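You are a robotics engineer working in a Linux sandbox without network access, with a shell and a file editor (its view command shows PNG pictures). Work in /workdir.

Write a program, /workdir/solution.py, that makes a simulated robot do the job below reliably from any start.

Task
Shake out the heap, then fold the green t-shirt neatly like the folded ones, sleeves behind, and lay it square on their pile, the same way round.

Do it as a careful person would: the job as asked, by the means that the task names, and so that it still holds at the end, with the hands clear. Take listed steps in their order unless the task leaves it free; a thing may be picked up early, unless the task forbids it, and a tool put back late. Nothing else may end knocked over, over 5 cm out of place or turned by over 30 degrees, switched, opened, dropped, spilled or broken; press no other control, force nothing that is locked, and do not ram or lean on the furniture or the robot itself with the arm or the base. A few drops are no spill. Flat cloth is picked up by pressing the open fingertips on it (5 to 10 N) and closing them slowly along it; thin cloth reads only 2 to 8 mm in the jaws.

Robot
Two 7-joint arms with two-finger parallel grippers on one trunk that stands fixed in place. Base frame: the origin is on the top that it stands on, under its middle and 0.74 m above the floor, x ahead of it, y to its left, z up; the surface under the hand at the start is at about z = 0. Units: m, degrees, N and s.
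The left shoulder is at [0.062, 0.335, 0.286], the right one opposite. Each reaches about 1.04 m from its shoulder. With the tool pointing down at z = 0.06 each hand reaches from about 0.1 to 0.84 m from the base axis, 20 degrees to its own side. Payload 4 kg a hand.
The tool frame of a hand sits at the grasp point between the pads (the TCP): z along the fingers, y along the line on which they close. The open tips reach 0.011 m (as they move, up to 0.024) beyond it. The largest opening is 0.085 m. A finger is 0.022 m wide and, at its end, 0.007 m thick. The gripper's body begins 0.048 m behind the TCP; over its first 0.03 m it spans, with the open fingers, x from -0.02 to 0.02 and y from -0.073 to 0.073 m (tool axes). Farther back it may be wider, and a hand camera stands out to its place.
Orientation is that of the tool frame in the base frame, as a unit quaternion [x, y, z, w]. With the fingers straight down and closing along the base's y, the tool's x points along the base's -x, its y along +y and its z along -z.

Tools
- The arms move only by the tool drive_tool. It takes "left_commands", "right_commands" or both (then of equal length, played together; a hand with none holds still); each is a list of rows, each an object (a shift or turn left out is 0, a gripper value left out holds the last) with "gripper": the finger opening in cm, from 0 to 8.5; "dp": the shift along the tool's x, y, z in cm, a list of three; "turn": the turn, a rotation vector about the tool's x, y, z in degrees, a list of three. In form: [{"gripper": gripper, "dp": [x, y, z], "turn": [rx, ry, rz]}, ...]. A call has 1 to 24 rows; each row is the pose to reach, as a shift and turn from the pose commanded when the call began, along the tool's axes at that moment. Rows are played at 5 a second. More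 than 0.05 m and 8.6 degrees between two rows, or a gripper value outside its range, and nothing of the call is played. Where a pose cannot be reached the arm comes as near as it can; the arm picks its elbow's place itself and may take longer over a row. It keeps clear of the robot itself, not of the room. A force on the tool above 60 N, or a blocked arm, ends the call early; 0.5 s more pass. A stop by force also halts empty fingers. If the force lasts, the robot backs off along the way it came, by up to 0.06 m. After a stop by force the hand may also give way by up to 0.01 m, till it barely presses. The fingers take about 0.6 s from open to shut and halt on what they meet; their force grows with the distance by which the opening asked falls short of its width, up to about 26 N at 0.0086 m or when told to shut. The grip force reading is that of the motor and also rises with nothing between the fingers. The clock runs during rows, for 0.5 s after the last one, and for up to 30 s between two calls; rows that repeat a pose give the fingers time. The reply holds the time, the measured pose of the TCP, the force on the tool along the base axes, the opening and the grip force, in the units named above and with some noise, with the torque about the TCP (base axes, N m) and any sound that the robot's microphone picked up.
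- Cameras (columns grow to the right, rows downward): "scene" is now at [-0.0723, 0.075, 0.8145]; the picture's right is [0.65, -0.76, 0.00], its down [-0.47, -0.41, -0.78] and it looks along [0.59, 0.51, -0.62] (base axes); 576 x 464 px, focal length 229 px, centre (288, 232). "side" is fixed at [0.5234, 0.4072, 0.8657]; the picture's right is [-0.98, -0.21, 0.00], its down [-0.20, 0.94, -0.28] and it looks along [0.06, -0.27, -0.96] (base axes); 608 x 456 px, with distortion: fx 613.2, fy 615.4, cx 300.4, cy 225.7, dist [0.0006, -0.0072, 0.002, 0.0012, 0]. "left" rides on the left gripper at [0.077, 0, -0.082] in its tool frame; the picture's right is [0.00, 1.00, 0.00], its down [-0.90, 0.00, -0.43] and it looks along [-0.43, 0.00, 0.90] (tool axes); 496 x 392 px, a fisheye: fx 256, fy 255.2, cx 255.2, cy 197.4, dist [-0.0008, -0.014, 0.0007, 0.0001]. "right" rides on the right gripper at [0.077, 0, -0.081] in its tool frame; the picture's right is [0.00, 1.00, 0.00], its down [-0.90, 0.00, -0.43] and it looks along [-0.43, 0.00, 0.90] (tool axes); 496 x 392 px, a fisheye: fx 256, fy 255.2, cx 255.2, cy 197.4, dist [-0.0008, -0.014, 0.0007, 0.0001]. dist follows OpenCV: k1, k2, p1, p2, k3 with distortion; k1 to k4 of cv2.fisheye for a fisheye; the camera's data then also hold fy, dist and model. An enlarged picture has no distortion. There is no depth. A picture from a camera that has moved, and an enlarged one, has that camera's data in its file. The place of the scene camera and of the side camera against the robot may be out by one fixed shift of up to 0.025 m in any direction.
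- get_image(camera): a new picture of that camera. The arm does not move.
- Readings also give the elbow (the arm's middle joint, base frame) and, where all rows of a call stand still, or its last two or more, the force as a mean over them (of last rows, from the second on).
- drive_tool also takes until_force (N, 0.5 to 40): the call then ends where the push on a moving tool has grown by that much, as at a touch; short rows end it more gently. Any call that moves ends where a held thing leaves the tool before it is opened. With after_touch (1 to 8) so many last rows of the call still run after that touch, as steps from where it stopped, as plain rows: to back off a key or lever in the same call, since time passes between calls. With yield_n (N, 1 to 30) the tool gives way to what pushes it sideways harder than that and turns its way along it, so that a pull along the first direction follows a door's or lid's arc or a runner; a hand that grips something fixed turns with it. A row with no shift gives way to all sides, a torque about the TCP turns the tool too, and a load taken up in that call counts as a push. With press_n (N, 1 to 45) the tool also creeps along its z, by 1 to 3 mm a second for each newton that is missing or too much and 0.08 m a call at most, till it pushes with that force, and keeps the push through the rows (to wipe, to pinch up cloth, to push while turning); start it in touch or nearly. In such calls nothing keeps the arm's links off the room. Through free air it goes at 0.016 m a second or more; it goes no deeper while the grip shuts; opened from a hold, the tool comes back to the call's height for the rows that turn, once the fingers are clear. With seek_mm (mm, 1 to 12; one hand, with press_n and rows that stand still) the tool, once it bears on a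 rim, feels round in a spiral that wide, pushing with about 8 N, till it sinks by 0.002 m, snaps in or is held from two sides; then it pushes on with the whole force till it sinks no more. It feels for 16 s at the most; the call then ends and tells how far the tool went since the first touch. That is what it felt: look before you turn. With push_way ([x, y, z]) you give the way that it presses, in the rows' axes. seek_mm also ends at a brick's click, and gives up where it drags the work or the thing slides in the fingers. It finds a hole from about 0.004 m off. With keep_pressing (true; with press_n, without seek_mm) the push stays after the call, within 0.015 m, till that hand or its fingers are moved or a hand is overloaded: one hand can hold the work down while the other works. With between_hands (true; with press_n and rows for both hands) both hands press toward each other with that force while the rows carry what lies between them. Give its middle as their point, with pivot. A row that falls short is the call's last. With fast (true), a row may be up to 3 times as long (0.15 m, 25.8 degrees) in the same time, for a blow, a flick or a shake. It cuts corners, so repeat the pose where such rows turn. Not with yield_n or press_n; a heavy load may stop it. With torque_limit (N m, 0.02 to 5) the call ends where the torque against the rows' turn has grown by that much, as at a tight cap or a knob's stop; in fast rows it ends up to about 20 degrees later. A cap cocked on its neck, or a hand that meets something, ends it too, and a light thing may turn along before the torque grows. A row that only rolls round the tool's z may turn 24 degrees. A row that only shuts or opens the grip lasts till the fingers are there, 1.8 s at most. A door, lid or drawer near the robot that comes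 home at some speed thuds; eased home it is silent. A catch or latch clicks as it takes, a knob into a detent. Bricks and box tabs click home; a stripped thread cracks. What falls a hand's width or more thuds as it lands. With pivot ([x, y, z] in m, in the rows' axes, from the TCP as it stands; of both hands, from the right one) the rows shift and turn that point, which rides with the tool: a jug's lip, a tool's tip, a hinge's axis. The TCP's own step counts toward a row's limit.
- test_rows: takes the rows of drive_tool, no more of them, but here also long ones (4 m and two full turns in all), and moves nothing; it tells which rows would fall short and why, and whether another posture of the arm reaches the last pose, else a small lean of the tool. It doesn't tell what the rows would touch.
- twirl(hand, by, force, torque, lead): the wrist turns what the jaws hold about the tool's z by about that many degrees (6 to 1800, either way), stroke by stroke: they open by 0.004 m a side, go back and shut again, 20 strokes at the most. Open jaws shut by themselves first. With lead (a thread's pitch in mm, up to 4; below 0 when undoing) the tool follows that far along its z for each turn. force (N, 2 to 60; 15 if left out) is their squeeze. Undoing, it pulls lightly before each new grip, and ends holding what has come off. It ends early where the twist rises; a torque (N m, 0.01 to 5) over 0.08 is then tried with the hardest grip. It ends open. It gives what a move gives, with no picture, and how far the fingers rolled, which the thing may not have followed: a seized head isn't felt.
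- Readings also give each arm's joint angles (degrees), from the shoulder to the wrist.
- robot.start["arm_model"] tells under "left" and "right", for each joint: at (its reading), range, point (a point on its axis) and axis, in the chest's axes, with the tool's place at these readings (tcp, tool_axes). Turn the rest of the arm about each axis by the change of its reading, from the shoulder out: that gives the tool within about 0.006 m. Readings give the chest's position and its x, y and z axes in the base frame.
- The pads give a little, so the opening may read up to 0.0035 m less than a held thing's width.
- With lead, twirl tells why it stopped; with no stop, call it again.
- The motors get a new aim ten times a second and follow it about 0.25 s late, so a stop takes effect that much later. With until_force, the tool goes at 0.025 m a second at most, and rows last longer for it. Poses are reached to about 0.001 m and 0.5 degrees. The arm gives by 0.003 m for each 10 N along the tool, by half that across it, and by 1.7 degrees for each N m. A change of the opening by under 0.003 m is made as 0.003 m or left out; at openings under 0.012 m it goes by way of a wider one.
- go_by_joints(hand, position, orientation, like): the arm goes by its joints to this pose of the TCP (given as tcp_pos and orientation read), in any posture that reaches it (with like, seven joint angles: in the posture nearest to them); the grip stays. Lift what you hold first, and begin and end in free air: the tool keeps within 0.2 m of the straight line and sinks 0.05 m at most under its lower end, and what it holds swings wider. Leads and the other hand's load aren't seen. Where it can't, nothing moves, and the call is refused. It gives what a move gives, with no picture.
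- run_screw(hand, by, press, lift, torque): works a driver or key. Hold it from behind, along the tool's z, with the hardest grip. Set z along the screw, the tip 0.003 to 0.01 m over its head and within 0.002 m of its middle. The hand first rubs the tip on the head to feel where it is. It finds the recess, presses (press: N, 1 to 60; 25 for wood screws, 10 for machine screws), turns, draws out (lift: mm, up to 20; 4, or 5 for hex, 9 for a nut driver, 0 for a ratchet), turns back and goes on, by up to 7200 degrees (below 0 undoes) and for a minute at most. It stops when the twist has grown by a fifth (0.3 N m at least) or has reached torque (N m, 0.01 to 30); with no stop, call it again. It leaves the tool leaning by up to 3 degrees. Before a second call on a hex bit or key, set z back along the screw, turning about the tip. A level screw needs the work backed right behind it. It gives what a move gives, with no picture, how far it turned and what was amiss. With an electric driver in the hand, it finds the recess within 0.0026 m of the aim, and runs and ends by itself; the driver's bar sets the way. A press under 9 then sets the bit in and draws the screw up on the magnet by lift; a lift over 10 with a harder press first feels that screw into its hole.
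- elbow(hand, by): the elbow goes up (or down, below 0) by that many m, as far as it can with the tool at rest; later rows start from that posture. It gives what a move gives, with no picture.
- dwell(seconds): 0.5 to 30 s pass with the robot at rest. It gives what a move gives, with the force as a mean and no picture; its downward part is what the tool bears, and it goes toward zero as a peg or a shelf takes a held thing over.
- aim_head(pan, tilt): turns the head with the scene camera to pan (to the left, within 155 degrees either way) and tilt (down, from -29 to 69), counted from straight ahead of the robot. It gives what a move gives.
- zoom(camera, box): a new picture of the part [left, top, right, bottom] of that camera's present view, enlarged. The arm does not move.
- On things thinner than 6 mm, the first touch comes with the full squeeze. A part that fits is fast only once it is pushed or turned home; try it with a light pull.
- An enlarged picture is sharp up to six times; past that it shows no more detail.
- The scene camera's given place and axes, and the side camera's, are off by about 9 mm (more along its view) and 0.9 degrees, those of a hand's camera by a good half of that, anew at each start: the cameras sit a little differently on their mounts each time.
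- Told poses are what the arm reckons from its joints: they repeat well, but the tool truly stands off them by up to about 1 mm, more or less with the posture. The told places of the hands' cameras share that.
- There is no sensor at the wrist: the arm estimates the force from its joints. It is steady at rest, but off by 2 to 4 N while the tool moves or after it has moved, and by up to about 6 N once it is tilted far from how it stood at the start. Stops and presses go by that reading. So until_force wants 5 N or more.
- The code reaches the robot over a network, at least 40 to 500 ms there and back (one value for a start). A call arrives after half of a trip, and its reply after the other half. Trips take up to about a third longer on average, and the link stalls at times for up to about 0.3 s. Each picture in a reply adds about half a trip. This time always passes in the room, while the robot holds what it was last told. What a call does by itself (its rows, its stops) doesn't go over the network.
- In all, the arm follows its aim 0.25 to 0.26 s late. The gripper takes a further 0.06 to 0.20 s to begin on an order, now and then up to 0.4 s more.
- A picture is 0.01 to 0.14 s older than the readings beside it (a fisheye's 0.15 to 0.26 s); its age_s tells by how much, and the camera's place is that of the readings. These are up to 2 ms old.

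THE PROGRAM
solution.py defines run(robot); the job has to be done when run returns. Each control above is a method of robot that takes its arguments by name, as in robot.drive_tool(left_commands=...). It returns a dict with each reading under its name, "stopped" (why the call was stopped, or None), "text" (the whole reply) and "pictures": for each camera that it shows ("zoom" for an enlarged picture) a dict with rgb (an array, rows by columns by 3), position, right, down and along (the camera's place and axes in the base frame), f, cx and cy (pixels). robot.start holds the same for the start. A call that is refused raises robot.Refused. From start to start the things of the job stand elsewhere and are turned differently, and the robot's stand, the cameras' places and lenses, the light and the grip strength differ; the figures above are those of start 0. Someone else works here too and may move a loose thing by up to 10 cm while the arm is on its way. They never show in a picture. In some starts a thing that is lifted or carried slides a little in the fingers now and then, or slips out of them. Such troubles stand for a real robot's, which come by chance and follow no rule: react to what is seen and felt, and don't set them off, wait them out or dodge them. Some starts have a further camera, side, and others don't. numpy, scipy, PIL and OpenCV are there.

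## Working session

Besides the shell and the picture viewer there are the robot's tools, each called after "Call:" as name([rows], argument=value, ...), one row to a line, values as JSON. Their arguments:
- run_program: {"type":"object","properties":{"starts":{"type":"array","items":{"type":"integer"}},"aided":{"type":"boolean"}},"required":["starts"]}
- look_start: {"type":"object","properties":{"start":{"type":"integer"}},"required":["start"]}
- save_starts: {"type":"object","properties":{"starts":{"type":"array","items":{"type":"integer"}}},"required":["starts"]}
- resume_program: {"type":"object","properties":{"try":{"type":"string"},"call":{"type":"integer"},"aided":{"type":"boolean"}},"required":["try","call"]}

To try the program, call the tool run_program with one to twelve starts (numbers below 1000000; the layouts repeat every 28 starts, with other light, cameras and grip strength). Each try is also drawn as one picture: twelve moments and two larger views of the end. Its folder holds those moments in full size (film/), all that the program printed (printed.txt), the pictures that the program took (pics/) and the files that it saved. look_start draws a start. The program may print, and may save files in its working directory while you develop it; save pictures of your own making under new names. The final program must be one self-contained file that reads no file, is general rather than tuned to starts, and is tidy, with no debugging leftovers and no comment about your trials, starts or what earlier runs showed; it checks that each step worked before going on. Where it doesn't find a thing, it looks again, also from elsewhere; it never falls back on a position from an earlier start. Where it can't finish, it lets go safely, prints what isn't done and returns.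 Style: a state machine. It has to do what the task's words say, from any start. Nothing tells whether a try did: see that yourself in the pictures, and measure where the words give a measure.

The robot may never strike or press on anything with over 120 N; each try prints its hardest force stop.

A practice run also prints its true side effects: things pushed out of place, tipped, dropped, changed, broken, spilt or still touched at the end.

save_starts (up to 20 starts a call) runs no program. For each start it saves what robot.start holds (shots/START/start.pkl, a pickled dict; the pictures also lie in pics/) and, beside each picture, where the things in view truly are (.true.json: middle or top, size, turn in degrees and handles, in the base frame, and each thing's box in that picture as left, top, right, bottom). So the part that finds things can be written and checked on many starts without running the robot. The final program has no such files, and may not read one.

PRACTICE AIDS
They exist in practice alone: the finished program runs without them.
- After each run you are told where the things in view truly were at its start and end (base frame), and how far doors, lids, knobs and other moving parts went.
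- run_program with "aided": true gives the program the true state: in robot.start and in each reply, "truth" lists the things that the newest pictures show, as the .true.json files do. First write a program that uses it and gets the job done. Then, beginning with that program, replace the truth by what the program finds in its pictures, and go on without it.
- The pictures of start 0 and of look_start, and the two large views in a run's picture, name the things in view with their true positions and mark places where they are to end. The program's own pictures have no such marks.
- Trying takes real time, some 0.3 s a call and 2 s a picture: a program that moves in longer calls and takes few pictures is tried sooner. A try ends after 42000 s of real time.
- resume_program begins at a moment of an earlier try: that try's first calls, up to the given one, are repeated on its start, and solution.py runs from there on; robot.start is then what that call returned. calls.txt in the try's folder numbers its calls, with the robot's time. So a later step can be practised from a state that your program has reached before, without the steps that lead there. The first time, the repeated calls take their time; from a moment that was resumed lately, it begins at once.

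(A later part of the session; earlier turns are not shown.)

```bash
cd /workdir && cat src/f_job.py
```

```text
from e_hands import *  #CUT
# ---------------------------------------------------------------- The job

LOOKOUTS = np.array([(0.42, 0.46), (0.55, 0.25), (0.3, 0.6)])
HEM_SPAN, STRIP_WIDTH, FOLD_HALF, PINCH_DRAG, PACK_BITE = 0.3, 0.18, 0.085, 0.016, 0.036
MOST_TRIES = {'survey': 3, 'fetch': 12, 'shake_out': 16, 'spread': 18, 'fold_side': 14, 'fold_hem': 8,
              'draw_pack': 8, 'fetch_tray': 8, 'stack': 8, 'return_tray': 10}
MOST_TROUBLES, MOST_ROUNDS = 20, 3


class Job:
    """The state machine. A state does one step and returns the next state.

    The `inspect` states look at what the last step left and choose the next one; after any trouble
    the hands put down what they hold and the last of them looks again.
    """

    def __init__(self, robot):
        self.rig = Rig(robot)
        self.hands = Hands(self.rig)
        self.tries, self.round, self.check = collections.Counter(), collections.Counter(), self.survey
        self.eye = self.table = self.bench = None
        self.tray = self.tray_home = self.pile_on_tray = None
        self.where = self.outline = self.shirt = self.axis = self.pack = self.pack_goal = self.tray_goal = None
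        self.held_at, self.folded, self.turned_over, self.well_placed, self.setbacks = [], set(), False, False, 0
        self.deeper, self.aim_off, self.error = 0.0, np.zeros(3), np.zeros(3)
        self.undone = 'the shirt is not folded and not on the pile'
        self.v = variants(self)  #DBG

    def run(self):
        state = self.survey
        while state:
            name = state.__name__
            self.tries[name] += 1
            self.round[name] += 1
            log('STATE', name, self.rig.last['clock'])  #DBG
            if self.tries[name] > MOST_TRIES.get(name, 80) or self.tries['troubles'] > MOST_TROUBLES:
                break
            try:
                state = state()
                self.setbacks *= name.startswith('inspect')
            except (Failed, ValueError, IndexError) as trouble:
                print(f'{name}: {trouble}')
                log('FAILED', name, trouble, '' if isinstance(trouble, Failed) else __import__('traceback').format_exc())  #DBG
                self.tries['troubles'] += 1
                self.round['troubles'] += 1
                self.setbacks, self.well_placed = self.setbacks + 1, False
                self.deeper = min(self.deeper + 0.005, 0.01) if self.hands.taken else self.deeper
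                self.attempt(self.hands.put_back)
                stuck = self.round['troubles'] > 3 and self.check in (self.inspect_strip, self.inspect_pack)
                state = self.start_over if stuck else self.check
            state = self.v.cut(name, state)  #DBG
        if self.tray_home and self.tray_is_away():
            self.attempt(self.return_tray)
            self.undone = '; '.join(filter(None, (self.undone, 'the tray may not be back in its place')))
        self.attempt(lambda: self.rig.travel({h: parked(h) for h in HANDS}))
        print(f'Not done: {self.undone}.' if self.undone else 'The shirt lies folded on the pile.')
        print('clock', self.rig.last['clock'], {k: v for k, v in self.tries.items() if k in MOST_TRIES})  #DBG

    def attempt(self, step):
        """Try a step; if it fails, open the hands where they are."""
        try:
            step()
        except Failed as trouble:
            print(trouble)
            log('FAILED attempt', trouble)  #DBG
            self.hands.taken = {}
            self.rig.play({h: [shifted(self.rig.pose(h), grip=0.04)] for h in HANDS})

    # Looking

    def look_round(self, turn):
        """Pictures of the whole table from the head and from both hands."""
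        rig, spot = self.rig, LOOKOUTS[turn % len(LOOKOUTS)]
        views = [rig.picture('scene')]
        rig.travel({h: rig.view_pose(h, spot * [1, SIDE[h]], 0.6) for h in sorted(HANDS, key=lambda h: -SIDE[h] * rig.tcp(h)[1])})
        return views + [rig.picture(camera) for camera in ('scene', *HANDS)]

    def look_at(self, place, half, height, **how):
        rig, other = self.rig, OTHER[self.eye]
        rig.travel({other: parked(other), self.eye: rig.view_pose(self.eye, place, height, **how)})
        return rig.close_up(self.eye, place, half)

    def see_shirt(self, half=0.3, z=0.004):
        for turn in range(4):
            self.outline = Outline.of_shirt(self.look_at(self.where, half, 0.52 + 0.03 * turn), self.where, z)
            log('LOOK', self.check.__name__, 'call', self.rig.n, 'area', self.outline.area, self.outline.whole)  #DBG
            place = self.outline.centre if self.outline.area > 0.004 else find_green(self.look_round(turn))
            self.where, half = self.where if place is None else place, 0.36
            if self.outline.whole:
                return self.outline
        raise Failed('the shirt is not in sight as a whole')

    def place_tray(self, tray):
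        self.tray, self.bench = tray, self.table is not None and Bench(self.table, tray)

    def follow_tray(self, seen):
        """Note where the tray is seen; if that is far from where it stood, it has to go back."""
        if self.bench and not self.tray_home and norm(seen.origin - self.tray.origin) > 0.12:
            self.tray_home = self.tray
        self.place_tray(seen.moved(turn=180 * (abs(wrap(seen.up - self.tray.up)) > 90)))

    def see_tray(self):
        """Look at the tray from above and, where the pile's top shirt shows, note how that lies on it."""
        for turn in range(4):
            view = self.look_at(self.tray.origin, 0.25 + 0.05 * turn, 0.48 + 0.04 * turn)
            fit, tray = fit_tray(view, self.tray)
            log('TRAY call', self.rig.n, fit, tray.origin, tray.up)  #DBG
            if fit > 0.6:
                shift = norm(tray.origin - self.tray.origin)
                self.follow_tray(tray)
                if shift < 0.05:
                    break
            elif turn:
                self.follow_tray(max(map(find_tray, self.look_round(turn)), key=lambda f: f[0])[1])
        else:
            raise Failed('the tray is not in sight')
        fit, pile = find_pile(view, self.tray.origin)
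        log('PILE', fit, pile and np.array(self.tray.offset_to(pile)))  #DBG
        if fit > 0.8 or (fit > 0.65 and not self.pile_on_tray):
            self.tray.up += 180 * (abs(wrap(pile.up - self.tray.up)) > 90)
            self.pile_on_tray = self.tray.offset_to(pile)
        return view

    def glance_at_tray(self):
        """Follow the tray if it has been moved; returns whether it shows in its place from where the hand is."""
        fit, tray = fit_tray(self.rig.picture(self.eye), self.tray)
        log('GLANCE call', self.rig.n, fit, self.tray.local(tray.origin), wrap(2 * (tray.up - self.tray.up)) / 2)  #DBG
        moved = norm(tray.origin - self.tray.origin) > 0.025
        if moved and fit > 0.88:
            self.follow_tray(tray)
        return fit > 0.65 and not moved

    def pile(self):
        return self.tray.moved(*self.pile_on_tray)

    def tray_is_away(self):
        x, y, turn = self.tray_home.offset_to(self.tray)
        return max(math.hypot(x, y) / 0.012, abs(turn) / 5) > min(1 + self.tries['return_tray'], 3)

    def survey(self):
        views = self.look_round(self.tries['survey'] - 1)
        self.tray = max(map(find_tray, views), key=lambda f: f[0])[1]
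        self.where = find_green(views)
        self.eye = 'left' if self.tray.origin[1] > 0 else 'right'
        views.append(self.see_tray())
        if self.where is None or not self.pile_on_tray:
            raise Failed('the green shirt or the pile is not in sight')
        self.table = find_table(views, [self.tray.origin, self.where], self.tray.up)
        self.place_tray(self.tray)
        log('TABLE', self.table.ravel(), 'green', self.where)  #DBG
        self.rig.call('aim_head', pan=float(np.clip(angle_of(self.tray.origin) * 0.5, -30, 35)), tilt=52)  #DBG
        return self.inspect

    def calibrate(self):
        """Look at the shirt with the wrist turned both ways, to find how the camera truly sits."""
        az, pics = bearing(self.eye, self.where), [self.outline.view.pic]
        for roll in (-110, 110):
            view = self.look_at(self.where, 0.33, 0.52, rolls=(roll,), aside=0.05 * unit(az + roll))
            if Outline.of_shirt(view, self.where, 0.004).whole:
                pics.append(view.pic)
        self.rig.fix[self.eye] = camera_fix(pics, 0.005)
        self.see_tray()
        return self.inspect

    # Opening the shirt out

    def may_start_over(self):
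        return self.tries['start_over'] < MOST_ROUNDS - 1

    def start_over(self):
        """Give up the folds that have been made."""
        self.round.clear()
        self.folded, self.turned_over, self.well_placed, self.deeper = set(), False, False, 0.0
        self.aim_off, self.error = np.zeros(3), np.zeros(3)
        self.undone = 'the shirt is not folded and not on the pile'
        return self.inspect

    def inspect(self):
        self.check = self.inspect
        self.shirt = shirt = Shirt(self.see_shirt())
        if not self.glance_at_tray():
            self.see_tray()
        if self.tray_home:
            return self.return_tray
        if self.bench.on_pile(self.where) or self.setbacks % 3 == 2:
            return self.fetch
        if shirt.lies_open:
            self.round['in vain'] = 0
        if not (self.held_at and shirt.shows_hem) or self.round['in vain'] > 1:
            return self.shake_out if pair_room(*self.tip_bites().values()) > 0.004 else self.fetch
        if self.eye not in self.rig.fix:
            return self.calibrate
        if shirt.lies_open and not shirt.face_up:
            self.round['open'] += 1
            log('ready', shirt.smooth, 'room', *self.first_fold(shirt.axis), fold_room(shirt.axis))  #DBG
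            if (shirt.smooth and (self.well_placed or self.first_fold(shirt.axis)[0] > -0.005)) or self.round['open'] > 2:
                self.axis, self.round['troubles'] = shirt.axis, 0
                return self.fold_side
        return self.spread

    def tip_bites(self):
        """Two tips of the crumpled shirt, other than the two by which it was last shaken."""
        pairs = self.outline.tips()
        new = [p for p in pairs if not self.held_at or max(norm(self.held_at[-1] - tip).min() for tip, _ in p) > 0.09]
        return shared_out([self.bench.bite(self.outline, tip, inward, 0.04) for tip, inward in (new or pairs)[0]])

    def fetch(self):
        """Drag the shirt to where both hands reach it: by one tip or, from the pile, by one side."""
        bites, pile = list(self.tip_bites().values()), self.pile()
        if self.bench.on_pile(self.where):
            edges = {s: s * min(s * self.outline.side(pile, s, -0.05, -0.01), PILE_SIZE[0] / 2) for s in (-1, 1)}
            bites = [Bite(pile.world((x, -0.03)), pile.up + 90 * s, 0.04, floor=PILE_TOP) for s, x in edges.items()]
        hand, bite, to, trailing = self.bench.drag_target(bites)
        turn = wrap(angle_of(trailing - to) - bite.inward)
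        heading = headings_for({hand: bite}, [({hand: to}, turn)])[hand]
        self.hands.pinch({hand: bite}, {hand: heading}, self.outline)
        high = 0.065 + 3 * bite.floor
        self.rig.move({hand: [within_reach(hand, xy, z, heading + share * turn)
                              for xy, z, share in ((bite.at, high, 0), (to, high, 1), (to, 0.01, 1))]}, 0.2)
        self.hands.let_go(angle_of(to - trailing))
        self.where = (to + trailing) / 2
        self.v.expect(Frame(to, angle_of(trailing - to)).world(mirrored([(0, -0.02), (0.08, norm(trailing - to) / 2), (0, norm(trailing - to) + 0.02)])))  #DBG
        return self.inspect

    def shake_out(self):
        """Lift the shirt by two tips, draw it taut, shake it and lay it down."""
        bites, hang = self.tip_bites(), 0.36 if self.held_at else 0.29
        value, end = best_spot(lambda f: self.bench.lay_room(f, 0.44, hang, HUNG_BY_TIPS * [1, hang / 0.29], -0.02),
                               lambda f: np.maximum(edge_rooms(f.moved(0, hang, 180), 0.15).max(0) - 0.01, 0))
        log('PLAN shake', value, end.origin, end.up)  #DBG
        if value < -0.1:
            raise Failed('there is no room to shake the shirt out')
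        carry = Carry(self.hands, bites, self.outline, end, -1, min(0.3, norm(bites['left'].at - bites['right'].at) + 0.1), hang)
        carry.lift()
        carry.stretch(0.47)
        carry.shake()
        carry.lay(0.01)
        self.where, self.round['in vain'] = end.world((0, hang / 2)), 0
        self.held_at.append(end.world([(-carry.span / 2, 0), (carry.span / 2, 0)]))
        self.v.expect(end.world(mirrored([(0, 0.29), (0.161, 0.29), (0.155, 0.05), (0.21, 0.03), (0.2, -0.01), (0, 0)])), self.v.start % 3 == 0)  #DBG
        return self.inspect

    def corner_bites(self, foot, inset, deep, thick=0.0):
        """Bites across the edge at y = 0 of the frame, near its two corners, by their side."""
        bites = {}
        for side in (-1, 1):
            x = self.outline.side(foot, side, 0.015, 0.04) - side * inset
            bites[side] = self.bench.bite(self.outline, foot.world((x, self.outline.foot(foot, x))), foot.up, deep + self.deeper, thick)
        return bites

    def spread(self):
        """Lift the shirt by its hem, shake it and lay it open; which hand takes which corner decides which face is up.

        Where the hands can't take the corners so that it lands face down, it is laid crosswise, where they can.
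        """
        corners = self.corner_bites(self.shirt.hem, 0.014, 0.024)
        rooms = {side: pair_room(corners[side], corners[-side]) for side in (-1, 1)}
        wanted = {True: 1, False: -1, None: max(rooms, key=rooms.get)}[self.shirt.face_up]
        if max(rooms.values()) < -0.004:
            return self.fetch
        final = rooms[wanted] > -0.004
        side, span = wanted if final else -wanted, norm(corners[1].at - corners[-1].at) + 0.004
        if final:
            value, end = best_spot(lambda f: self.bench.lay_room(f, span, 0.41, LYING_OPEN), lambda f: fold_room(f.moved(0, -0.026)))
        else:
            value, end = best_spot(lambda f: self.bench.lay_room(f, span, 0.41, LYING_OPEN, 0.05),
                                   lambda f: edge_rooms(f.moved(0, -0.026), 0.147).min(0) - 0.01)
        log('PLAN', 'final' if final else 'swap', value, end.origin, end.up, 'side', side, 'span', span, 'rooms', np.array(self.bench.lay_room(end, span, 0.41, LYING_OPEN)), fold_room(end.moved(0, -0.026)), edge_rooms(end.moved(0, -0.026), 0.147))  #DBG
        if value < -0.2:
            raise Failed('there is no room to spread the shirt')
        carry = Carry(self.hands, {'left': corners[side], 'right': corners[-side]}, self.outline, end, -1, span, 0.41)
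        carry.lift()
        if span < HEM_SPAN - 0.025:
            carry.stretch(HEM_SPAN)
        carry.shake()
        carry.lay(0.008, sweep=0.015)
        self.where, self.well_placed = end.world((0, 0.2)), final
        self.round['in vain'] += 1
        self.v.expect(end.moved(0, -0.026).world(FLAT), flip=side > 0, open=True)  #DBG
        return self.inspect

    # Folding

    def side_tips(self, axis, side):
        """The hem's corner and the sleeve's tip on one side, in the shirt's axes."""
        x = self.outline.side(axis, side, 0.015, 0.04)
        local = axis.local(self.outline.points)
        local = local[np.abs(local[:, 1] - self.shirt.length + 0.12) < 0.08]
        tip = local[(side * local[:, 0] + 0.25 * local[:, 1]).argmax()] if len(local) else (0.0, 0.0)
        return np.array([(x, self.outline.foot(axis, x - side * 0.02) + 0.014), (tip[0], tip[1] - 0.004)])

    def side_bites(self, axis, side):
        """Bites at the hem's corner and at the sleeve on one side, as far as they still stick out."""
        (corner, tip), across, bites = self.side_tips(axis, side), axis.up + 90 * side, []
        if side * corner[0] > FOLD_HALF + 0.035:
            bites.append(self.bench.bite(self.outline, axis.world(corner), across, 0.025 + self.deeper))
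        if side * tip[0] > FOLD_HALF + 0.035:
            sleeves = [self.bench.bite(self.outline, axis.world(tip - (side * inset, 0)), across, 0.034 + self.deeper)
                       for inset in (0.0, 0.015, 0.03, 0.045)]
            bites.append(max(sleeves, key=lambda b: min(pinch_leans(shared_out([*bites, b]))[1], 0.002)))
        return bites

    def first_fold(self, axis):
        """The room for the folds, the side to begin with, and how far to pull the shirt that way to free the other."""
        options, tips = [], {side: self.side_tips(axis, side) for side in (-1, 1)}
        for side, pull in itertools.product(tips, (0.0, 0.025, 0.04, 0.055, 0.07)):
            pulled = axis.moved(side * pull)
            rooms = [min(self.bench.finger_room(axis.world(tips[side])), self.bench.finger_room(pulled.world(tips[side]), held=True)),
                     self.bench.finger_room(pulled.moved(side * PINCH_DRAG).world(tips[-side])),
                     2 * min(pinch_leans(shared_out(self.side_bites(axis, side)))[1], fold_room(pulled)) + 0.005]
            options.append((np.minimum(rooms, 0.003).sum() - 0.1 * pull + 0.001 * axis.world((side, 0))[0], min(rooms), side, pull))
        return max(options)[1:]

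    def fold_side(self):
        """Fold one side with its sleeve onto the back."""
        self.check, axis = self.inspect_strip, self.axis
        sides = [s for s in (-1, 1) if self.side_bites(axis, s)]
        side, pull = max(sides, key=lambda s: s in self.folded), 0.0
        if len(sides) == 2 and not self.folded:
            _, side, pull = self.first_fold(axis)
        bites, half = shared_out(self.side_bites(axis, side)), FOLD_HALF
        if len(sides) == 1:
            half -= np.clip(0.5 * (abs(self.outline.side(axis, -side, 0.05, 0.36)) - STRIP_WIDTH / 2), -0.006, 0.006)
        heights = {h: 0.009 if axis.local(b.at)[1] < 0.1 else 0.014 for h, b in bites.items()}
        log('FOLD side', side, 'pull', pull, 'half', half, {h: axis.local(b.grip) for h, b in bites.items()})  #DBG
        self.hands.fold(bites, self.outline, axis.world((side * half, 0)), axis.up + 90 * side, heights, sweep=0.012, pull=pull)
        self.folded.add(side)
        self.axis = axis.moved(side * (pull + PINCH_DRAG))
        self.v.expect(self.axis.world(np.clip(FLAT, [-0.088 if -1 in self.folded else -1, -1], [0.088 if 1 in self.folded else 1, 1])))  #DBG
        return self.inspect_strip

    def inspect_strip(self):
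        self.check, outline, length = self.inspect_strip, self.see_shirt(), self.shirt.length
        neck = NECK_LINE + [0, length]
        unfolded = np.isin(np.sign(HEM_LINE[:, 0]), list(self.folded), invert=True)
        was = self.axis  #DBG
        self.axis = axis = outline.settle(self.axis, np.vstack([neck, HEM_LINE[unfolded | (np.abs(HEM_LINE[:, 0]) < 0.06)]]), 0.004)
        steps = np.linspace(0.04, length - 0.06, 12)
        widths = outline.ends(axis, 0, 1, steps) - outline.ends(axis, 0, -1, steps)
        log('STRIP shift', np.array(was.offset_to(axis)), 'neck', outline.match(axis, neck, 0.008), 'edges', np.array([outline.ends(axis, 0, s, steps) for s in (-1, 1)]), 'widths', widths)  #DBG
        if outline.match(axis, neck, 0.008) < 0.5 or abs(outline.foot(axis, 0.0, 0.05)) > 0.04:
            return self.start_over
        if any(self.side_bites(axis, side) for side in (-1, 1)):
            return self.fold_side if self.round['fold_side'] < 5 else self.start_over
        self.axis = outline.centred(axis, 0.04, length - 0.06)
        uneven = abs(np.median(widths) - STRIP_WIDTH) > 0.022 or np.abs(widths - STRIP_WIDTH).max() > 0.04
        if (uneven and self.may_start_over()) or pair_room(*self.hem_bites().values()) < -0.01:
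            return self.start_over
        return self.fold_hem

    def hem_bites(self):
        corners = self.corner_bites(self.axis, 0.015, 0.032, thick=0.003)
        return {'left': corners[-1], 'right': corners[1]}

    def fold_hem(self):
        """Fold the hem up to the shoulders."""
        axis, length = self.axis, self.shirt.length
        line = axis.world((0, length - PILE_SIZE[1]))
        self.hands.fold(self.hem_bites(), self.outline, line, axis.up, {h: 0.02 for h in HANDS}, sweep=0.03, widen=0.003)
        self.where = axis.world((0, length - PILE_SIZE[1] / 2 - PINCH_DRAG))
        self.v.expect(Frame(self.where, axis.up).world(PILE_LINE))  #DBG
        return self.inspect_pack

    # Stacking

    def pack_bites(self):
        """Bites at the folded edge, for hands that will lay the shirt face up."""
        corners = self.corner_bites(self.pack.fold, 0.018, PACK_BITE, thick=0.005)
        side = 1 if self.turned_over else -1
        return {'left': corners[side], 'right': corners[-side]}

    def inspect_pack(self):
        self.check, self.undone = self.inspect_pack, 'the folded shirt is not on the pile'
        self.see_tray()
        self.pack = pack = Pack(self.see_shirt(0.22, 0.012), self.axis.up)
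        untidy = max(pack.misfit, pack.off_middle) > 0.028 or pack.width > PILE_SIZE[0] + 0.02 or pack.stray > 0.016
        if pack.misfit > 0.06 or (untidy and self.may_start_over()):
            return self.start_over
        self.pack_goal, self.tray_goal = self.bench.stacking_plan(self.eye, pack.fold)
        if self.pack_goal and self.round['draw_pack'] < 2:
            return self.draw_pack
        return self.fetch_tray if self.tray_goal and not self.pack_goal else self.stack

    def draw_pack(self):
        """Draw the pack out of the tray's way."""
        bites, fold = self.pack_bites(), self.pack.fold.moved(0, 0.01)
        span = norm(bites['left'].at - bites['right'].at)
        Carry(self.hands, bites, self.outline, self.pack_goal.moved(0, 0.025), -1, span, 0.0).draw(fold, sweep=0.015)
        self.axis = self.pack_goal
        self.where = self.axis.world((0, self.pack.length / 2))
        self.v.expect(Frame(self.where, self.axis.up).world(PILE_LINE))  #DBG
        return self.inspect_pack

    def fetch_tray(self):
        """Slide the tray to where both hands reach over the pile."""
        self.tray_home = self.tray_home or self.tray
        self.hands.slide_tray(self.eye, self.tray, self.tray_goal)
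        self.place_tray(self.tray_goal)
        self.v.tray(self.tray_goal)  #DBG
        return self.check

    def stack(self):
        """Lift the pack by its folded edge and lay it, collar first and face up, on the pile."""
        bites, tab = self.pack_bites(), PACK_BITE + self.deeper
        aim_off = self.aim_off - 0.6 * np.clip(self.error, [-0.02, -0.02, -6], [0.02, 0.02, 6])

        def end():
            return self.pile().moved(*aim_off).moved(0, tab - 0.005 - self.pack.length / 2)

        span = norm(bites['left'].at - bites['right'].at) + 0.004
        carry = Carry(self.hands, bites, self.outline, end(), 1, span, self.pack.length - tab, floor=PILE_TOP)
        self.check = self.start_over
        carry.lift()
        self.glance_at_tray()
        carry.end = end()
        self.check, self.turned_over, self.aim_off = self.inspect_stack, True, aim_off
        carry.lay(0.012, sweep=0.025)
        self.v.expect(self.pile().world(PILE_LINE), up=False)  #DBG
        return self.inspect_stack

    def inspect_stack(self):
        self.check, self.undone = self.inspect_stack, 'the shirt does not lie neatly on the pile'
        self.outline = Outline.of_shirt(self.see_tray(), self.tray.origin, PILE_TOP + 0.012)
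        log('LOOK inspect_stack call', self.rig.n)  #DBG
        self.where = self.outline.centre
        if not self.outline.whole:
            return self.start_over
        self.pack = pack = Pack(self.outline, self.pile().up)
        self.error = error = np.array(self.pile().offset_to(pack.middle))
        beyond = np.abs(error[:2]) + np.abs([pack.width, pack.length] - np.array(PILE_SIZE)) / 2 + 0.1 * np.radians(abs(error[2]))
        face_up = collar_mark(self.outline, pack.neck, 0.034) > 1.9
        shapely = face_up and pack.misfit < 0.026 and pack.stray < 0.016 and pack.off_middle < 0.028
        log('RESULT', self.v.start, 'lay', self.tries['stack'], 'err', error, 'size', pack.width, pack.length, 'stray', pack.stray, 'neck', pack.off_middle, 'mark', collar_mark(self.outline, pack.neck, 0.034), 'beyond', beyond, 'shapely', shapely, 'call', self.rig.n)  #DBG
        shapely = shapely and not self.v.again()  #DBG
        if shapely and beyond.max() < 0.026:
            self.undone = None
        elif shapely and self.round['stack'] < 3:
            self.tray_goal = pair_room(*self.pack_bites().values()) < 0 and self.bench.restacking_plan(self.eye)
            if self.tray_goal or pair_room(*self.pack_bites().values()) > -0.01:
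                return self.fetch_tray if self.tray_goal else self.stack
        if self.undone and self.may_start_over():
            return self.start_over
        return self.put_away

    def put_away(self):
        """See that the tray is back in its place."""
        self.check = self.put_away
        if self.tray_home and self.round['put_away'] > 1:
            self.see_tray()
        return self.return_tray if self.tray_home and self.tray_is_away() else None

    def return_tray(self):
        """Slide the tray back to where it stood."""
        if self.tray_is_away():
            self.hands.slide_tray(self.eye, self.tray, self.tray_home)
            self.place_tray(self.tray_home)
            self.v.tray(self.tray_home)  #DBG
        else:
            self.tray_home = None
        return self.check


def run(robot):
    Job(robot).run()
```

```bash
cd /workdir && cat src/g_dbg.py; cat dev/build.py; cat src/e_hands.py
```

```text
from f_job import *  #CUT
FLAT = mirrored([(0.161, 0), (0.161, 0.26), (0.205, 0.243), (0.247, 0.322), (0.132, 0.39), (0.064, 0.424), (0.052, 0.438), (0.03, 0.43), (0, 0.427)][::-1])
MODE = 'full'
class variants:
    def __init__(s, job):
        s.job, s.robot = job, job.rig.robot; s.fake = type(s.robot).__name__ == 'Fake3'
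        m = re.search(r'(\d+)$', os.getcwd()); s.start = int(m.group(1)) if m else 0
    def expect(s, poly, up=None, flip=False, open=False):
        if s.fake: s.robot.expect(poly, up, flip, open)
    def tray(s, goal):
        if s.fake: s.robot.move_tray(goal)
    def again(s): return MODE == 'again' and s.job.tries['stack'] < 2
    def cut(s, name, state): return state
"""python3 dev/build.py [clean] [NAME=value ...]: joins src/ into solution.py"""
import sys, glob, re
clean = 'clean' in sys.argv; out = []
for f in sorted(glob.glob('/workdir/src/?_*.py')):
    if clean and 'dbg' in f: continue
    L = [l for l in open(f).read().split('\n') if not l.endswith('#CUT') and not (clean and l.endswith('#DBG'))]
    out.append('\n'.join(L).strip('\n'))
text = '\n\n\n'.join(out) + '\n'
for a in sys.argv[1:]:
    if '=' in a: k, v = a.split('='); text, n = re.subn(rf'(?m)^{k} = .*$', f'{k} = {v!r}', text); assert n == 1
open(sys.argv[-1] if sys.argv[-1].endswith('.py') and len(sys.argv) > 1 else '/workdir/solution.py', 'w').write(text); compile(text, 'solution', 'exec'); print(text.count('\n'), 'lines')
from d_plan import *  #CUT
# ---------------------------------------------------------------- Handling cloth

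def shared_out(bites):
    """The hands for one or two bites."""
    if len(bites) == 1:
        return {max(HANDS, key=bites[0].room): bites[0]}
    order = max((bites, bites[::-1]), key=lambda b: pair_room(*b) + 0.1 * arms_apart(b[0].at, b[1].at))
    return dict(zip(HANDS, order))


def headings_for(bites, stations):
    """Wrist headings for the bites that last through the stations (places, turn), the cameras not facing each other."""
    options = {}
    for hand, bite in bites.items():
        options[hand] = []
        for heading in wrap(bite.inward + 90) + np.arange(-360, 361, 180):
            twist = max(abs(heading + turn - bearing(hand, at[hand])) for at, turn in [({hand: bite.at}, 0), *stations])
            gap = bites[OTHER[hand]].at - bite.at if len(bites) > 1 else np.ones(2)
            options[hand].append((twist + 30 * max(twist - MOST_TWIST, 0), norm(gap) < 0.25 and gap @ unit(heading) > 0, heading))
    best = min(itertools.product(*options.values()), key=lambda c: sum(o[0] for o in c) + 100 * sum(o[1] for o in c) ** 4)
    log('headings', best)  #DBG
    return {h: o[2] for h, o in zip(options, best)}


class Hands:
    """Pinching, folding and letting go of cloth, and sliding the tray."""

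    def __init__(self, rig):
        self.rig, self.taken = rig, {}

    def come_down(self, low, above):
        """Bring the hands over these poses and down to a height above them; an idle hand is parked."""
        rig = self.rig
        goals = {h: within_reach(h, low[h][:2], HOVER + 0.01, low[h][3], low[h][4:6]) if h in low else parked(h) for h in HANDS}
        order = sorted(HANDS, key=lambda h: (h in low, -rig.off(h, parked(h))))
        try:
            rig.travel({h: goals[h] for h in order})
        except Failed:
            rig.travel({h: parked(h) for h in order[::-1]})
            rig.travel({h: goals[h] for h in order[::-1]})
        rig.move({h: within_reach(h, p[:2], p[2] + above, p[3], p[4:6], p[6]) for h, p in low.items()})

    def touch_down(self, low):
        for _ in range(2):
            self.rig.feel(low, 12)
            if all(self.rig.pose(h)[2] < p[2] + 0.012 for h, p in low.items()):
                return
        raise Failed('something is in the way of the fingers')

    def pinch(self, bites, headings, outline):
        """Press the open fingertips on the cloth and close them along it."""
        rig, (leans, room) = self.rig, pinch_leans(bites)
        if room < -0.012:
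            raise Failed('the cloth is out of reach')
        low = {h: pose(b.at, b.floor + 0.006 + b.thick + 0.0002 * norm(leans[h]), headings[h], leans[h], b.opening) for h, b in bites.items()}
        log('pinch', low, room)  #DBG
        self.come_down(low, 0.05)
        if not all(outline.still_at(rig.picture(h), b.at) for h, b in bites.items()):
            raise Failed('the shirt has been moved')
        self.touch_down(low)
        self.taken = {h: rig.pose(h) for h in bites}
        stopped = rig.play({h: [p] * 3 + [shifted(p, grip=0.0)] for h, p in self.taken.items()}, press_n=7)
        if stopped:
            raise Failed(stopped)
        self.check_hold()

    def check_hold(self):
        for hand in self.taken:
            if self.rig.opening(hand) < 0.001:
                raise Failed(f'the {hand} hand holds no cloth')

    def let_go(self, way=0.0, sweep=0.0):
        """Open, brush the edge on in the way it travelled, and rise."""
        rig, paths = self.rig, {}
        for hand in self.taken:
            p = rig.pose(hand)
            paths[hand] = [shifted(p, grip=min(rig.opening(hand) + 0.022, WIDE_OPEN)), shifted(p),
                           *[within_reach(hand, p[:2] + far * unit(way), p[2] + up, p[3], p[4:6])
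                             for far, up in ((sweep, 0), (sweep + 0.008, 0.04))]]
        rig.move(paths, 0.1)
        self.taken = {}

    def put_back(self):
        """Lower what the hands still hold to where they took it, and let go."""
        rig = self.rig
        if self.taken:
            now = {h: rig.pose(h) for h in self.taken}
            if any(norm(now[h][:3] - p[:3]) > 0.03 for h, p in self.taken.items()):
                over = {h: within_reach(h, p[:2], p[2] + 0.05, p[3], p[4:6]) for h, p in self.taken.items()}
                rig.play(rig.rows({h: [shifted(now[h], z=max(0.08 - now[h][2], 0)), over[h]] for h in now}, 0.15))
                rig.feel({h: shifted(rig.pose(h), z=p[2] + 0.005 - rig.pose(h)[2]) for h, p in self.taken.items()}, 12)
            self.let_go()

    def fold(self, bites, outline, line, across, heights, sweep, widen=0.0, pull=0.0):
        """Turn the held edge over the line through the point `line`, in the direction `across`.

        Before that, the whole cloth is drawn back by `pull`.
        """
        way = unit(across)
        radius = {h: (line - b.grip) @ way for h, b in bites.items()}
        middle = np.mean([b.at for b in bites.values()], 0)
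        starts = {h: b.at - pull * way for h, b in bites.items()}
        ends = {h: b.grip + (2 * radius[h] - pull - 0.01 - b.opening / 4) * way + widen * unit(angle_of(b.at - middle))
                for h, b in bites.items()}
        headings, apart = headings_for(bites, [(starts, 0), (ends, 0)]), leans_apart(ends)
        self.pinch(bites, headings, outline)
        if pull:
            self.rig.move({h: within_reach(h, starts[h], 0.01, headings[h], self.taken[h][4:6]) for h in bites}, 0.08)
        path = {h: [] for h in bites}
        for share in np.linspace(0, 1, math.ceil(max(6, 3 * max(radius.values()) / 0.034)) + 1)[1:]:
            along, rise = (1 - math.cos(math.pi * share)) / 2, math.sin(math.pi * share)
            for h in bites:
                z = 0.004 + along * (heights[h] - 0.004) + 0.8 * radius[h] * rise
                lean = along * apart[h] + (1 - along) * self.taken[h][4:6]
                path[h].append(within_reach(h, starts[h] + along * (ends[h] - starts[h]), z, headings[h], lean))
        self.rig.move(path, rest=1)
        self.let_go(across, sweep)

    def slide_tray(self, hand, tray, goal):
        """Take the tray by its rim and slide it along the table."""
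        rig, turn = self.rig, wrap(goal.up - tray.up)
        rim = Bite(tray.world((0, TRAY_SIZE[1] / 2 + 0.003)), tray.up + 180, 0.021)
        heading = headings_for({hand: rim}, [({hand: rim_grip(goal)[0]}, turn)])[hand]
        path = []
        for share in np.linspace(0, 1, 9):
            xy, lean = rim_grip(tray.toward(goal, share))
            path.append(pose(xy, 0.005, heading + share * turn, lean))
        self.come_down({hand: shifted(path[0], grip=rim.opening)}, 0.065)
        self.touch_down({hand: path[0]})
        rig.move({hand: [path[0], shifted(path[0], grip=0.0), path[0]]}, 0.05)
        try:
            if rig.opening(hand) < 0.002:
                raise Failed('the fingers missed the rim of the tray')
            stopped = rig.play(rig.rows({hand: path[1:]}, 0.05, rest=1), until_force=20)
            if stopped:
                raise Failed(stopped)
        finally:
            p = rig.pose(hand)
            rig.move({hand: [shifted(p, grip=rim.opening), shifted(p), shifted(p, -0.1 * np.radians(p[4:6]), 0.1)]}, 0.12)


class Carry:
    """Two hands that hold one edge and move as one, to lay the cloth so that they end at y = 0 of the frame `end`.

    Their state is the place and height of their middle, the direction in which they face and their distance.
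    The cloth hangs by `hang` and is drawn along by DRAG once it lies; `sign` is the left hand's side in `end`.
    """

    def __init__(self, hands, bites, outline, end, sign, span, hang, floor=0.0):
        self.hands, self.rig = hands, hands.rig
        self.end, self.sign, self.span, self.hang, self.floor = end, sign, span, hang, floor
        left, right = bites['left'], bites['right']
        self.now = np.array([*(left.at + right.at) / 2, max(left.floor, right.floor), facing(left.at, right.at), norm(left.at - right.at)])
        self.body = unit(left.inward) + unit(right.inward)
        stations = [self.state(0, 0), self.top()]
        headings = headings_for(bites, [(self.places(s), s[3] - self.now[3]) for s in stations])
        self.offset = {h: headings[h] - self.now[3] for h in HANDS}
        hands.pinch(bites, headings, outline)

    def state(self, y, z):
        return np.array([*self.end.world((0, y)), self.floor + z, wrap(self.end.up + 90 + 90 * self.sign), self.span])

    def top(self):
        return self.state(self.hang + DRAG + 0.02, self.hang + 0.04)

    def places(self, state):
        return {h: state[:2] + SIDE[h] * state[4] / 2 * unit(state[3] + 90) for h in HANDS}

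    def poses(self, states, step=0.036):
        path = {h: [] for h in HANDS}
        for state in states:
            change = state - self.now
            count = max(1, math.ceil(max((norm(change[:3]) + abs(change[4]) / 2) / step, abs(change[3]) / 6)))
            for s in np.linspace(self.now, state, count + 1)[1:]:
                places = self.places(s)
                for h, lean in leans_apart(places).items():
                    path[h].append(within_reach(h, places[h], s[2], self.offset[h] + s[3], lean))
            self.now = state
        return path

    def lift(self):
        clear, top = self.now + [0, 0, 0.04, 0, 0], self.top()
        free = self.now + [*(0.15 * self.hang * self.body), 0, 0, 0]
        free += 0.3 * (top - free)
        free[2] = top[2] - 0.03
        self.rig.move(self.poses([clear, free, top]), rest=1)
        self.hands.check_hold()

    def stretch(self, most):
        """Draw the hands apart till the cloth is taut."""
        self.rig.feel({h: path[-1] for h, path in self.poses([np.append(self.now[:4], most)], 1.0).items()}, 5)
        self.hands.check_hold()
        self.span = self.now[4] = norm(self.rig.pose('left')[:2] - self.rig.pose('right')[:2]) - 0.015
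        log('SPAN', self.span)  #DBG

    def shake(self):
        top = self.now
        self.rig.move(self.poses([top - [0, 0, 0.07, 0, 0], top] * 3, 0.1), 0.7, rest=1)
        self.hands.check_hold()

    def draw(self, fold, sweep):
        """Draw the cloth along the table from where its held edge lies."""
        way = [trailed(fold, share * (self.end.origin - fold.origin)) for share in np.linspace(0.2, 1, 5)]
        states = [np.array([*f.origin, 0.02, wrap(f.up), self.span]) for f in way]
        self.rig.move(self.poses([*states, self.state(0, 0.01)], 0.028), rest=1)
        self.hands.let_go(self.end.up + 180, sweep)

    def lay(self, height, sweep=0.0):
        states = [self.state(self.hang + DRAG, self.hang + 0.005), self.state(DRAG, height + 0.008), self.state(0, height)]
        self.rig.move(self.poses(states), rest=1)
        self.hands.let_go(self.end.up + 180, sweep)
```

```bash
cd /workdir && cat src/c_rig.py
```

```text
from b_cloth import *  #CUT
# ---------------------------------------------------------------- The arms

HANDS = ('left', 'right')
SIDE = {'left': 1.0, 'right': -1.0}
OTHER = {'left': 'right', 'right': 'left'}
SHOULDER_HEIGHT, UPPER_ARM, FOREARM, HAND_LENGTH, TCP_TO_TIP = 0.286, 0.421, 0.314, 0.333, 0.024
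FINGERS_DOWN = Rot.from_quat([1, 0, 0, 0])
HOVER, WIDE_OPEN, MOST_TWIST = 0.16, 0.085, 160
FELL_SHORT = 'an arm fell short'


def shoulder(hand):
    return np.array([0.06, 0.33 * SIDE[hand]])


def bearing(hand, xy):
    return angle_of(xy - shoulder(hand))


def facing(left, right):
    """The direction in which two hands face together."""
    return wrap(angle_of(left - right) - 90)


def pose(xy, z, heading, lean=(0.0, 0.0), grip=np.nan):
    """Place of the fingertips, direction of the tool's x, lean of the fingers from the vertical, opening."""
    return np.array([xy[0], xy[1], z, heading, lean[0], lean[1], grip], float)


def shifted(p, xy=(0.0, 0.0), z=0.0, grip=np.nan):
    return pose(p[:2] + xy, p[2] + z, p[3], p[4:6], grip)


def parked(hand):
    return pose(shoulder(hand) + 0.45 * unit(30 * SIDE[hand]), 0.28, 0.0)


def orientation(p):
    return Rot.from_rotvec([p[5], -p[4], 0], degrees=True) * Rot.from_euler('z', p[3], degrees=True) * FINGERS_DOWN


def tcp_of(p):
    return p[:3] - orientation(p).apply([0, 0, TCP_TO_TIP])


def wrist_over(xy, lean):
    return xy - HAND_LENGTH * np.radians(lean) * np.sinc(norm(lean) / 180)[..., None]


def reach_margin(hand, xy, z, lean):
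    """How much room the arm has, elbow up, with its fingertips at this place and lean."""
    wrist = wrist_over(xy, lean)
    arm, line = wrist - shoulder(hand), xy - shoulder(hand)
    r, h = norm(arm) + 1e-9, z + HAND_LENGTH * np.cos(np.radians(norm(lean))) - SHOULDER_HEIGHT
    d, rise = np.hypot(r, h), np.degrees(np.arctan2(h, r))

    def corner(near, far):
        return np.degrees(np.arccos(np.clip((near ** 2 + d * d - far ** 2) / (2 * near * d), -1, 1)))

    shoulder_bend = 90 - rise - corner(UPPER_ARM, FOREARM)
    wrist_bend = 90 + rise - corner(FOREARM, UPPER_ARM) - (lean * arm).sum(-1) / r
    body = [np.minimum(norm(p) - 0.125, norm(p - shoulder(OTHER[hand])) - 0.18) for p in np.broadcast_arrays(wrist, xy)]
    ahead = (arm * line).sum(-1) / (norm(line) + 1e-9)
    return np.minimum.reduce([0.727 - d, d - 0.245, ahead - 0.17, (114 - wrist_bend) * 0.004, (shoulder_bend + 5) * 0.002, *body])


def least_lean(hand, xy, z, lean=(0.0, 0.0), most=56):
    """The lean with no more added along the arm than its reach asks for, and the room that is left then."""
    extra = np.array(sorted(np.arange(-16, most + 1, 2.0), key=abs))
    away = unit(bearing(hand, xy))
    rooms = reach_margin(hand, xy, z, np.multiply.outer(extra, away) + lean)
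    best = (np.minimum(rooms, 0.012).T - 0.0001 * np.arange(len(extra))).T.argmax(0)
    return extra[best][..., None] * away + lean, rooms.max(0)


def within_reach(hand, xy, z, heading, lean=(0.0, 0.0), grip=np.nan):
    return pose(xy, z, heading, least_lean(hand, np.asarray(xy), z, lean)[0], grip)


def arms_apart(left, right):
    """The room between the two arms, seen from above; below zero where they would meet or cross."""
    gaps, crosses = [], []
    for hand, own, other in (('left', left, right), ('right', right, left)):
        arm, to = own - shoulder(hand), other - shoulder(hand)
        share = np.clip((arm * to).sum(-1) / (norm(arm) ** 2 + 1e-9), 0, 1)
        gaps.append(norm(to - share[..., None] * arm))
        crosses.append(SIDE[hand] * (arm[..., 0] * to[..., 1] - arm[..., 1] * to[..., 0]) > 0)
    return np.where(crosses[0] & crosses[1], -1, 1) * np.minimum(*gaps) - 0.1


def hands_apart(left, right, left_lean, right_lean):
    """The room between two hands at their tips, at their wrists and at the height of their cameras."""
    a, b = wrist_over(left, left_lean), wrist_over(right, right_lean)
    cameras = norm(0.68 * (left - right) + 0.32 * (a - b)) - 0.145
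    return np.minimum(arms_apart(left, right), np.minimum(arms_apart(a, b) - 0.04, cameras))


class Rig:
    """The robot's arms and cameras."""

    def __init__(self, robot):
        self.robot, self.last = robot, robot.start
        self.heading = {h: 0.0 for h in HANDS}
        self.fix = {}
        self.n = 0  #DBG

    def call(self, name, **args):
        t = time.time()  #DBG
        try:
            reply = getattr(self.robot, name)(**args)
        except self.robot.Refused as refusal:
            log('  refused', name, args if name != 'drive_tool' else '', refusal)  #DBG
            raise Failed(f'{name} was refused: {refusal}') from None
        if 'left_tcp_pos' in reply:
            self.last = reply
        self.n += 1  #DBG
        with open('log.jsonl', 'a') as f: f.write(json.dumps({'n': self.n, 'name': name, 'kw': args, 'real': time.time() - t, 'rep': {k: v for k, v in reply.items() if k != 'pictures'}}, default=str) + '\n')  #DBG
        log('  #%d %s real %.0f clock %s %s' % (self.n, name, time.time() - t, reply.get('clock'), reply.get('stopped') or ''), {k: v for k, v in args.items() if 'commands' not in k and name == 'drive_tool'} or '')  #DBG
        [log('       ', h[0], len(args.get(h + '_commands', [])), reply[h + '_tcp_pos'], 'F', reply[h + '_force'], 'w', reply[h + '_grip_width'], reply[h + '_finger_force'], [int(a) for a in reply[h + '_joint angles']]) for h in HANDS if h + '_commands' in args or args.get('hand') == h]  #DBG
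        return reply

    def tcp(self, hand):
        return np.array(self.last[hand + '_tcp_pos'], float)

    def turn_of(self, hand):
        return Rot.from_quat(self.last[hand + '_orientation'])

    def opening(self, hand):
        return self.last[hand + '_grip_width']

    def pose(self, hand):
        turn = self.turn_of(hand)
        z = turn.apply([0, 0, 1])
        lean = math.degrees(math.acos(np.clip(-z[2], -1, 1))) * unit(angle_of(z))
        x = (Rot.from_rotvec([-lean[1], lean[0], 0], degrees=True) * turn).apply([1, 0, 0])
        self.heading[hand] += wrap(angle_of(x) - self.heading[hand])
        tip = self.tcp(hand) + TCP_TO_TIP * z
        return pose(tip, tip[2], self.heading[hand], lean)

    def off(self, hand, p):
        """How far a hand is from a pose, ten degrees counting as about 0.02 m."""
        return norm(tcp_of(p) - self.tcp(hand)) + 0.1 * (orientation(p).inv() * self.turn_of(hand)).magnitude()

    def play(self, rows, **options):
        """Play equally long lists of poses, one for each row; returns why it stopped, if it did."""
        count = len(next(iter(rows.values())))
        size = math.ceil(count / math.ceil(count / 24))
        for first in range(0, count, size):
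            part, commands = {h: poses[first:first + size] for h, poses in rows.items()}, {}
            for hand, poses in part.items():
                back, origin = self.turn_of(hand).inv(), self.tcp(hand)
                commands[hand + '_commands'] = [
                    {'dp': (back.apply(tcp_of(p) - origin) * 100).tolist(),
                     'turn': (back * orientation(p)).as_rotvec(degrees=True).tolist(),
                     **({} if np.isnan(p[6]) else {'gripper': float(p[6] * 100)})} for p in poses]
            stopped = self.call('drive_tool', **commands, **options)['stopped']
            for hand, poses in part.items():
                self.heading[hand] = min(poses, key=lambda p: self.off(hand, p))[3]
                if self.off(hand, poses[-1]) > 0.025 and 'press_n' not in options:
                    stopped = stopped or FELL_SHORT
            if stopped:
                return stopped
        return None

    def rows(self, goals, speed, rest=0):
        """Rows that take the hands through their goals together, at this speed in m/s."""
        goals = {h: np.atleast_2d(g) for h, g in goals.items()}
        now, rows = {h: self.pose(h) for h in goals}, {h: [] for h in goals}
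        step, turn = speed / 5, 22.0 if speed > 0.23 else 7.6
        for k in range(max(len(g) for g in goals.values())):
            aim = {h: g[min(k, len(g) - 1)] for h, g in goals.items()}
            count = max(max(norm(aim[h][:3] - now[h][:3]) / step, norm(aim[h][3:6] - now[h][3:6]) / turn, 0.5) for h in goals)
            for share, h in itertools.product(np.linspace(0, 1, math.ceil(count) + 1)[1:], goals):
                rows[h].append(np.append(now[h][:6] + share * (aim[h][:6] - now[h][:6]), aim[h][6]))
            now = aim
        return {h: r + r[-1:] * rest for h, r in rows.items()}

    def move(self, goals, speed=0.22, rest=0):
        """Go through the goals; where an arm falls just short of a row on the way, go on with the next."""
        rows = self.rows(goals, speed, rest)
        for _ in range(7):
            stopped = self.play(rows, fast=speed > 0.23)
            if not stopped:
                return
            offs = np.max([[self.off(h, p) for p in poses] for h, poses in rows.items()], 0)
            if stopped != FELL_SHORT or offs.min() > 0.03 or offs.argmin() == len(offs) - 1:
                break
            log('SHORT', offs.min(), offs.argmin(), len(offs))  #DBG
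            rows = self.rows({h: poses[offs.argmin() + 1:] for h, poses in rows.items()}, speed)
        raise Failed(stopped)

    def feel(self, goals, force):
        """Go slowly to the goals, or till a hand meets this force."""
        self.play(self.rows(goals, 0.05), until_force=force)

    def travel(self, goals):
        """Take empty hands to their goals one after the other, elbows up and the last joints inside their range."""
        low = {h: p for h, p in ((h, self.pose(h)) for h in HANDS) if p[2] < HOVER - 0.01}
        if low:
            self.move({h: [within_reach(h, p[:2], z, p[3], p[4:6], grip) for z, grip in ((HOVER - 0.01, np.nan), (HOVER, WIDE_OPEN))]
                       for h, p in low.items()}, 0.4)
        for hand, goal in goals.items():
            if self.off(hand, goal) > 0.005:
                side, az = SIDE[hand], float(bearing(hand, wrist_over(goal[:2], goal[4:6])))
                try:
                    self.call('go_by_joints', hand=hand, position=tcp_of(goal).tolist(),
                              orientation=orientation(goal).as_quat().tolist(),
                              like=[-az * side, 25, 0, 85, 0, 70, float(wrap(az - goal[3]) * side)])
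                except Failed:
                    self.move({hand: goal})
                self.heading[hand] = goal[3]
                if self.off(hand, goal) > 0.025:
                    raise Failed(f'the {hand} arm did not arrive')

    def picture(self, camera):
        return View(self.call('get_image', camera=camera)['pictures'][camera], self.fix.get(camera))

    def mount(self, hand):
        """The place and axes of a hand's camera in the tool's frame."""
        start = self.robot.start
        view, tool = View(start['pictures'][hand]), Rot.from_quat(start[hand + '_orientation']).as_matrix()
        return tool.T @ (view.at - start[hand + '_tcp_pos']), tool.T @ view.axes

    def close_up(self, hand, centre, half):
        """An enlarged picture of a round patch of the table."""
        (offset, axes), tool = self.mount(hand), self.turn_of(hand).as_matrix()
        view = View({**self.robot.start['pictures'][hand], 'position': self.tcp(hand) + tool @ offset,
                     **dict(zip(('right', 'down', 'along'), (tool @ axes).T))})
        uv = view.pixels(centre + half * unit(np.arange(0, 360, 30)), 0.02)
        box = np.clip([uv.min(0), uv.max(0)], 0, view.rgb.shape[1::-1]).ravel().round().astype(int).tolist()
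        return View(self.call('zoom', camera=hand, box=box)['pictures']['zoom'], self.fix.get(hand))

    def view_pose(self, hand, target, height, rolls=(0, 45, -45, 90, -90, 130, -130), aside=(0.0, 0.0)):
        """A pose from which the hand's camera looks as steeply as it can on the target, clear of the fingers."""
        az, options = bearing(hand, target), []
        eye_in_tool = self.mount(hand)[0] - [0, 0, TCP_TO_TIP]
        for slant, roll in itertools.product(np.arange(-30, 46, 3), rolls):
            eye = target + aside - height * math.tan(math.radians(slant)) * unit(az)
            ray = math.degrees(math.atan2(norm(target - eye), height)) * unit(angle_of(target - eye))
            p = pose((0, 0), 0, az + roll, ray + 7 * unit(az + roll))
            p[:3] = np.append(eye, height) - orientation(p).apply(eye_in_tool)
            room = min(reach_margin(hand, p[:2], p[2], p[4:6]), 0.015)
            options.append((abs(slant) + 0.06 * abs(roll) - 3000 * room, p))
        return min(options, key=lambda o: o[0])[1]
```

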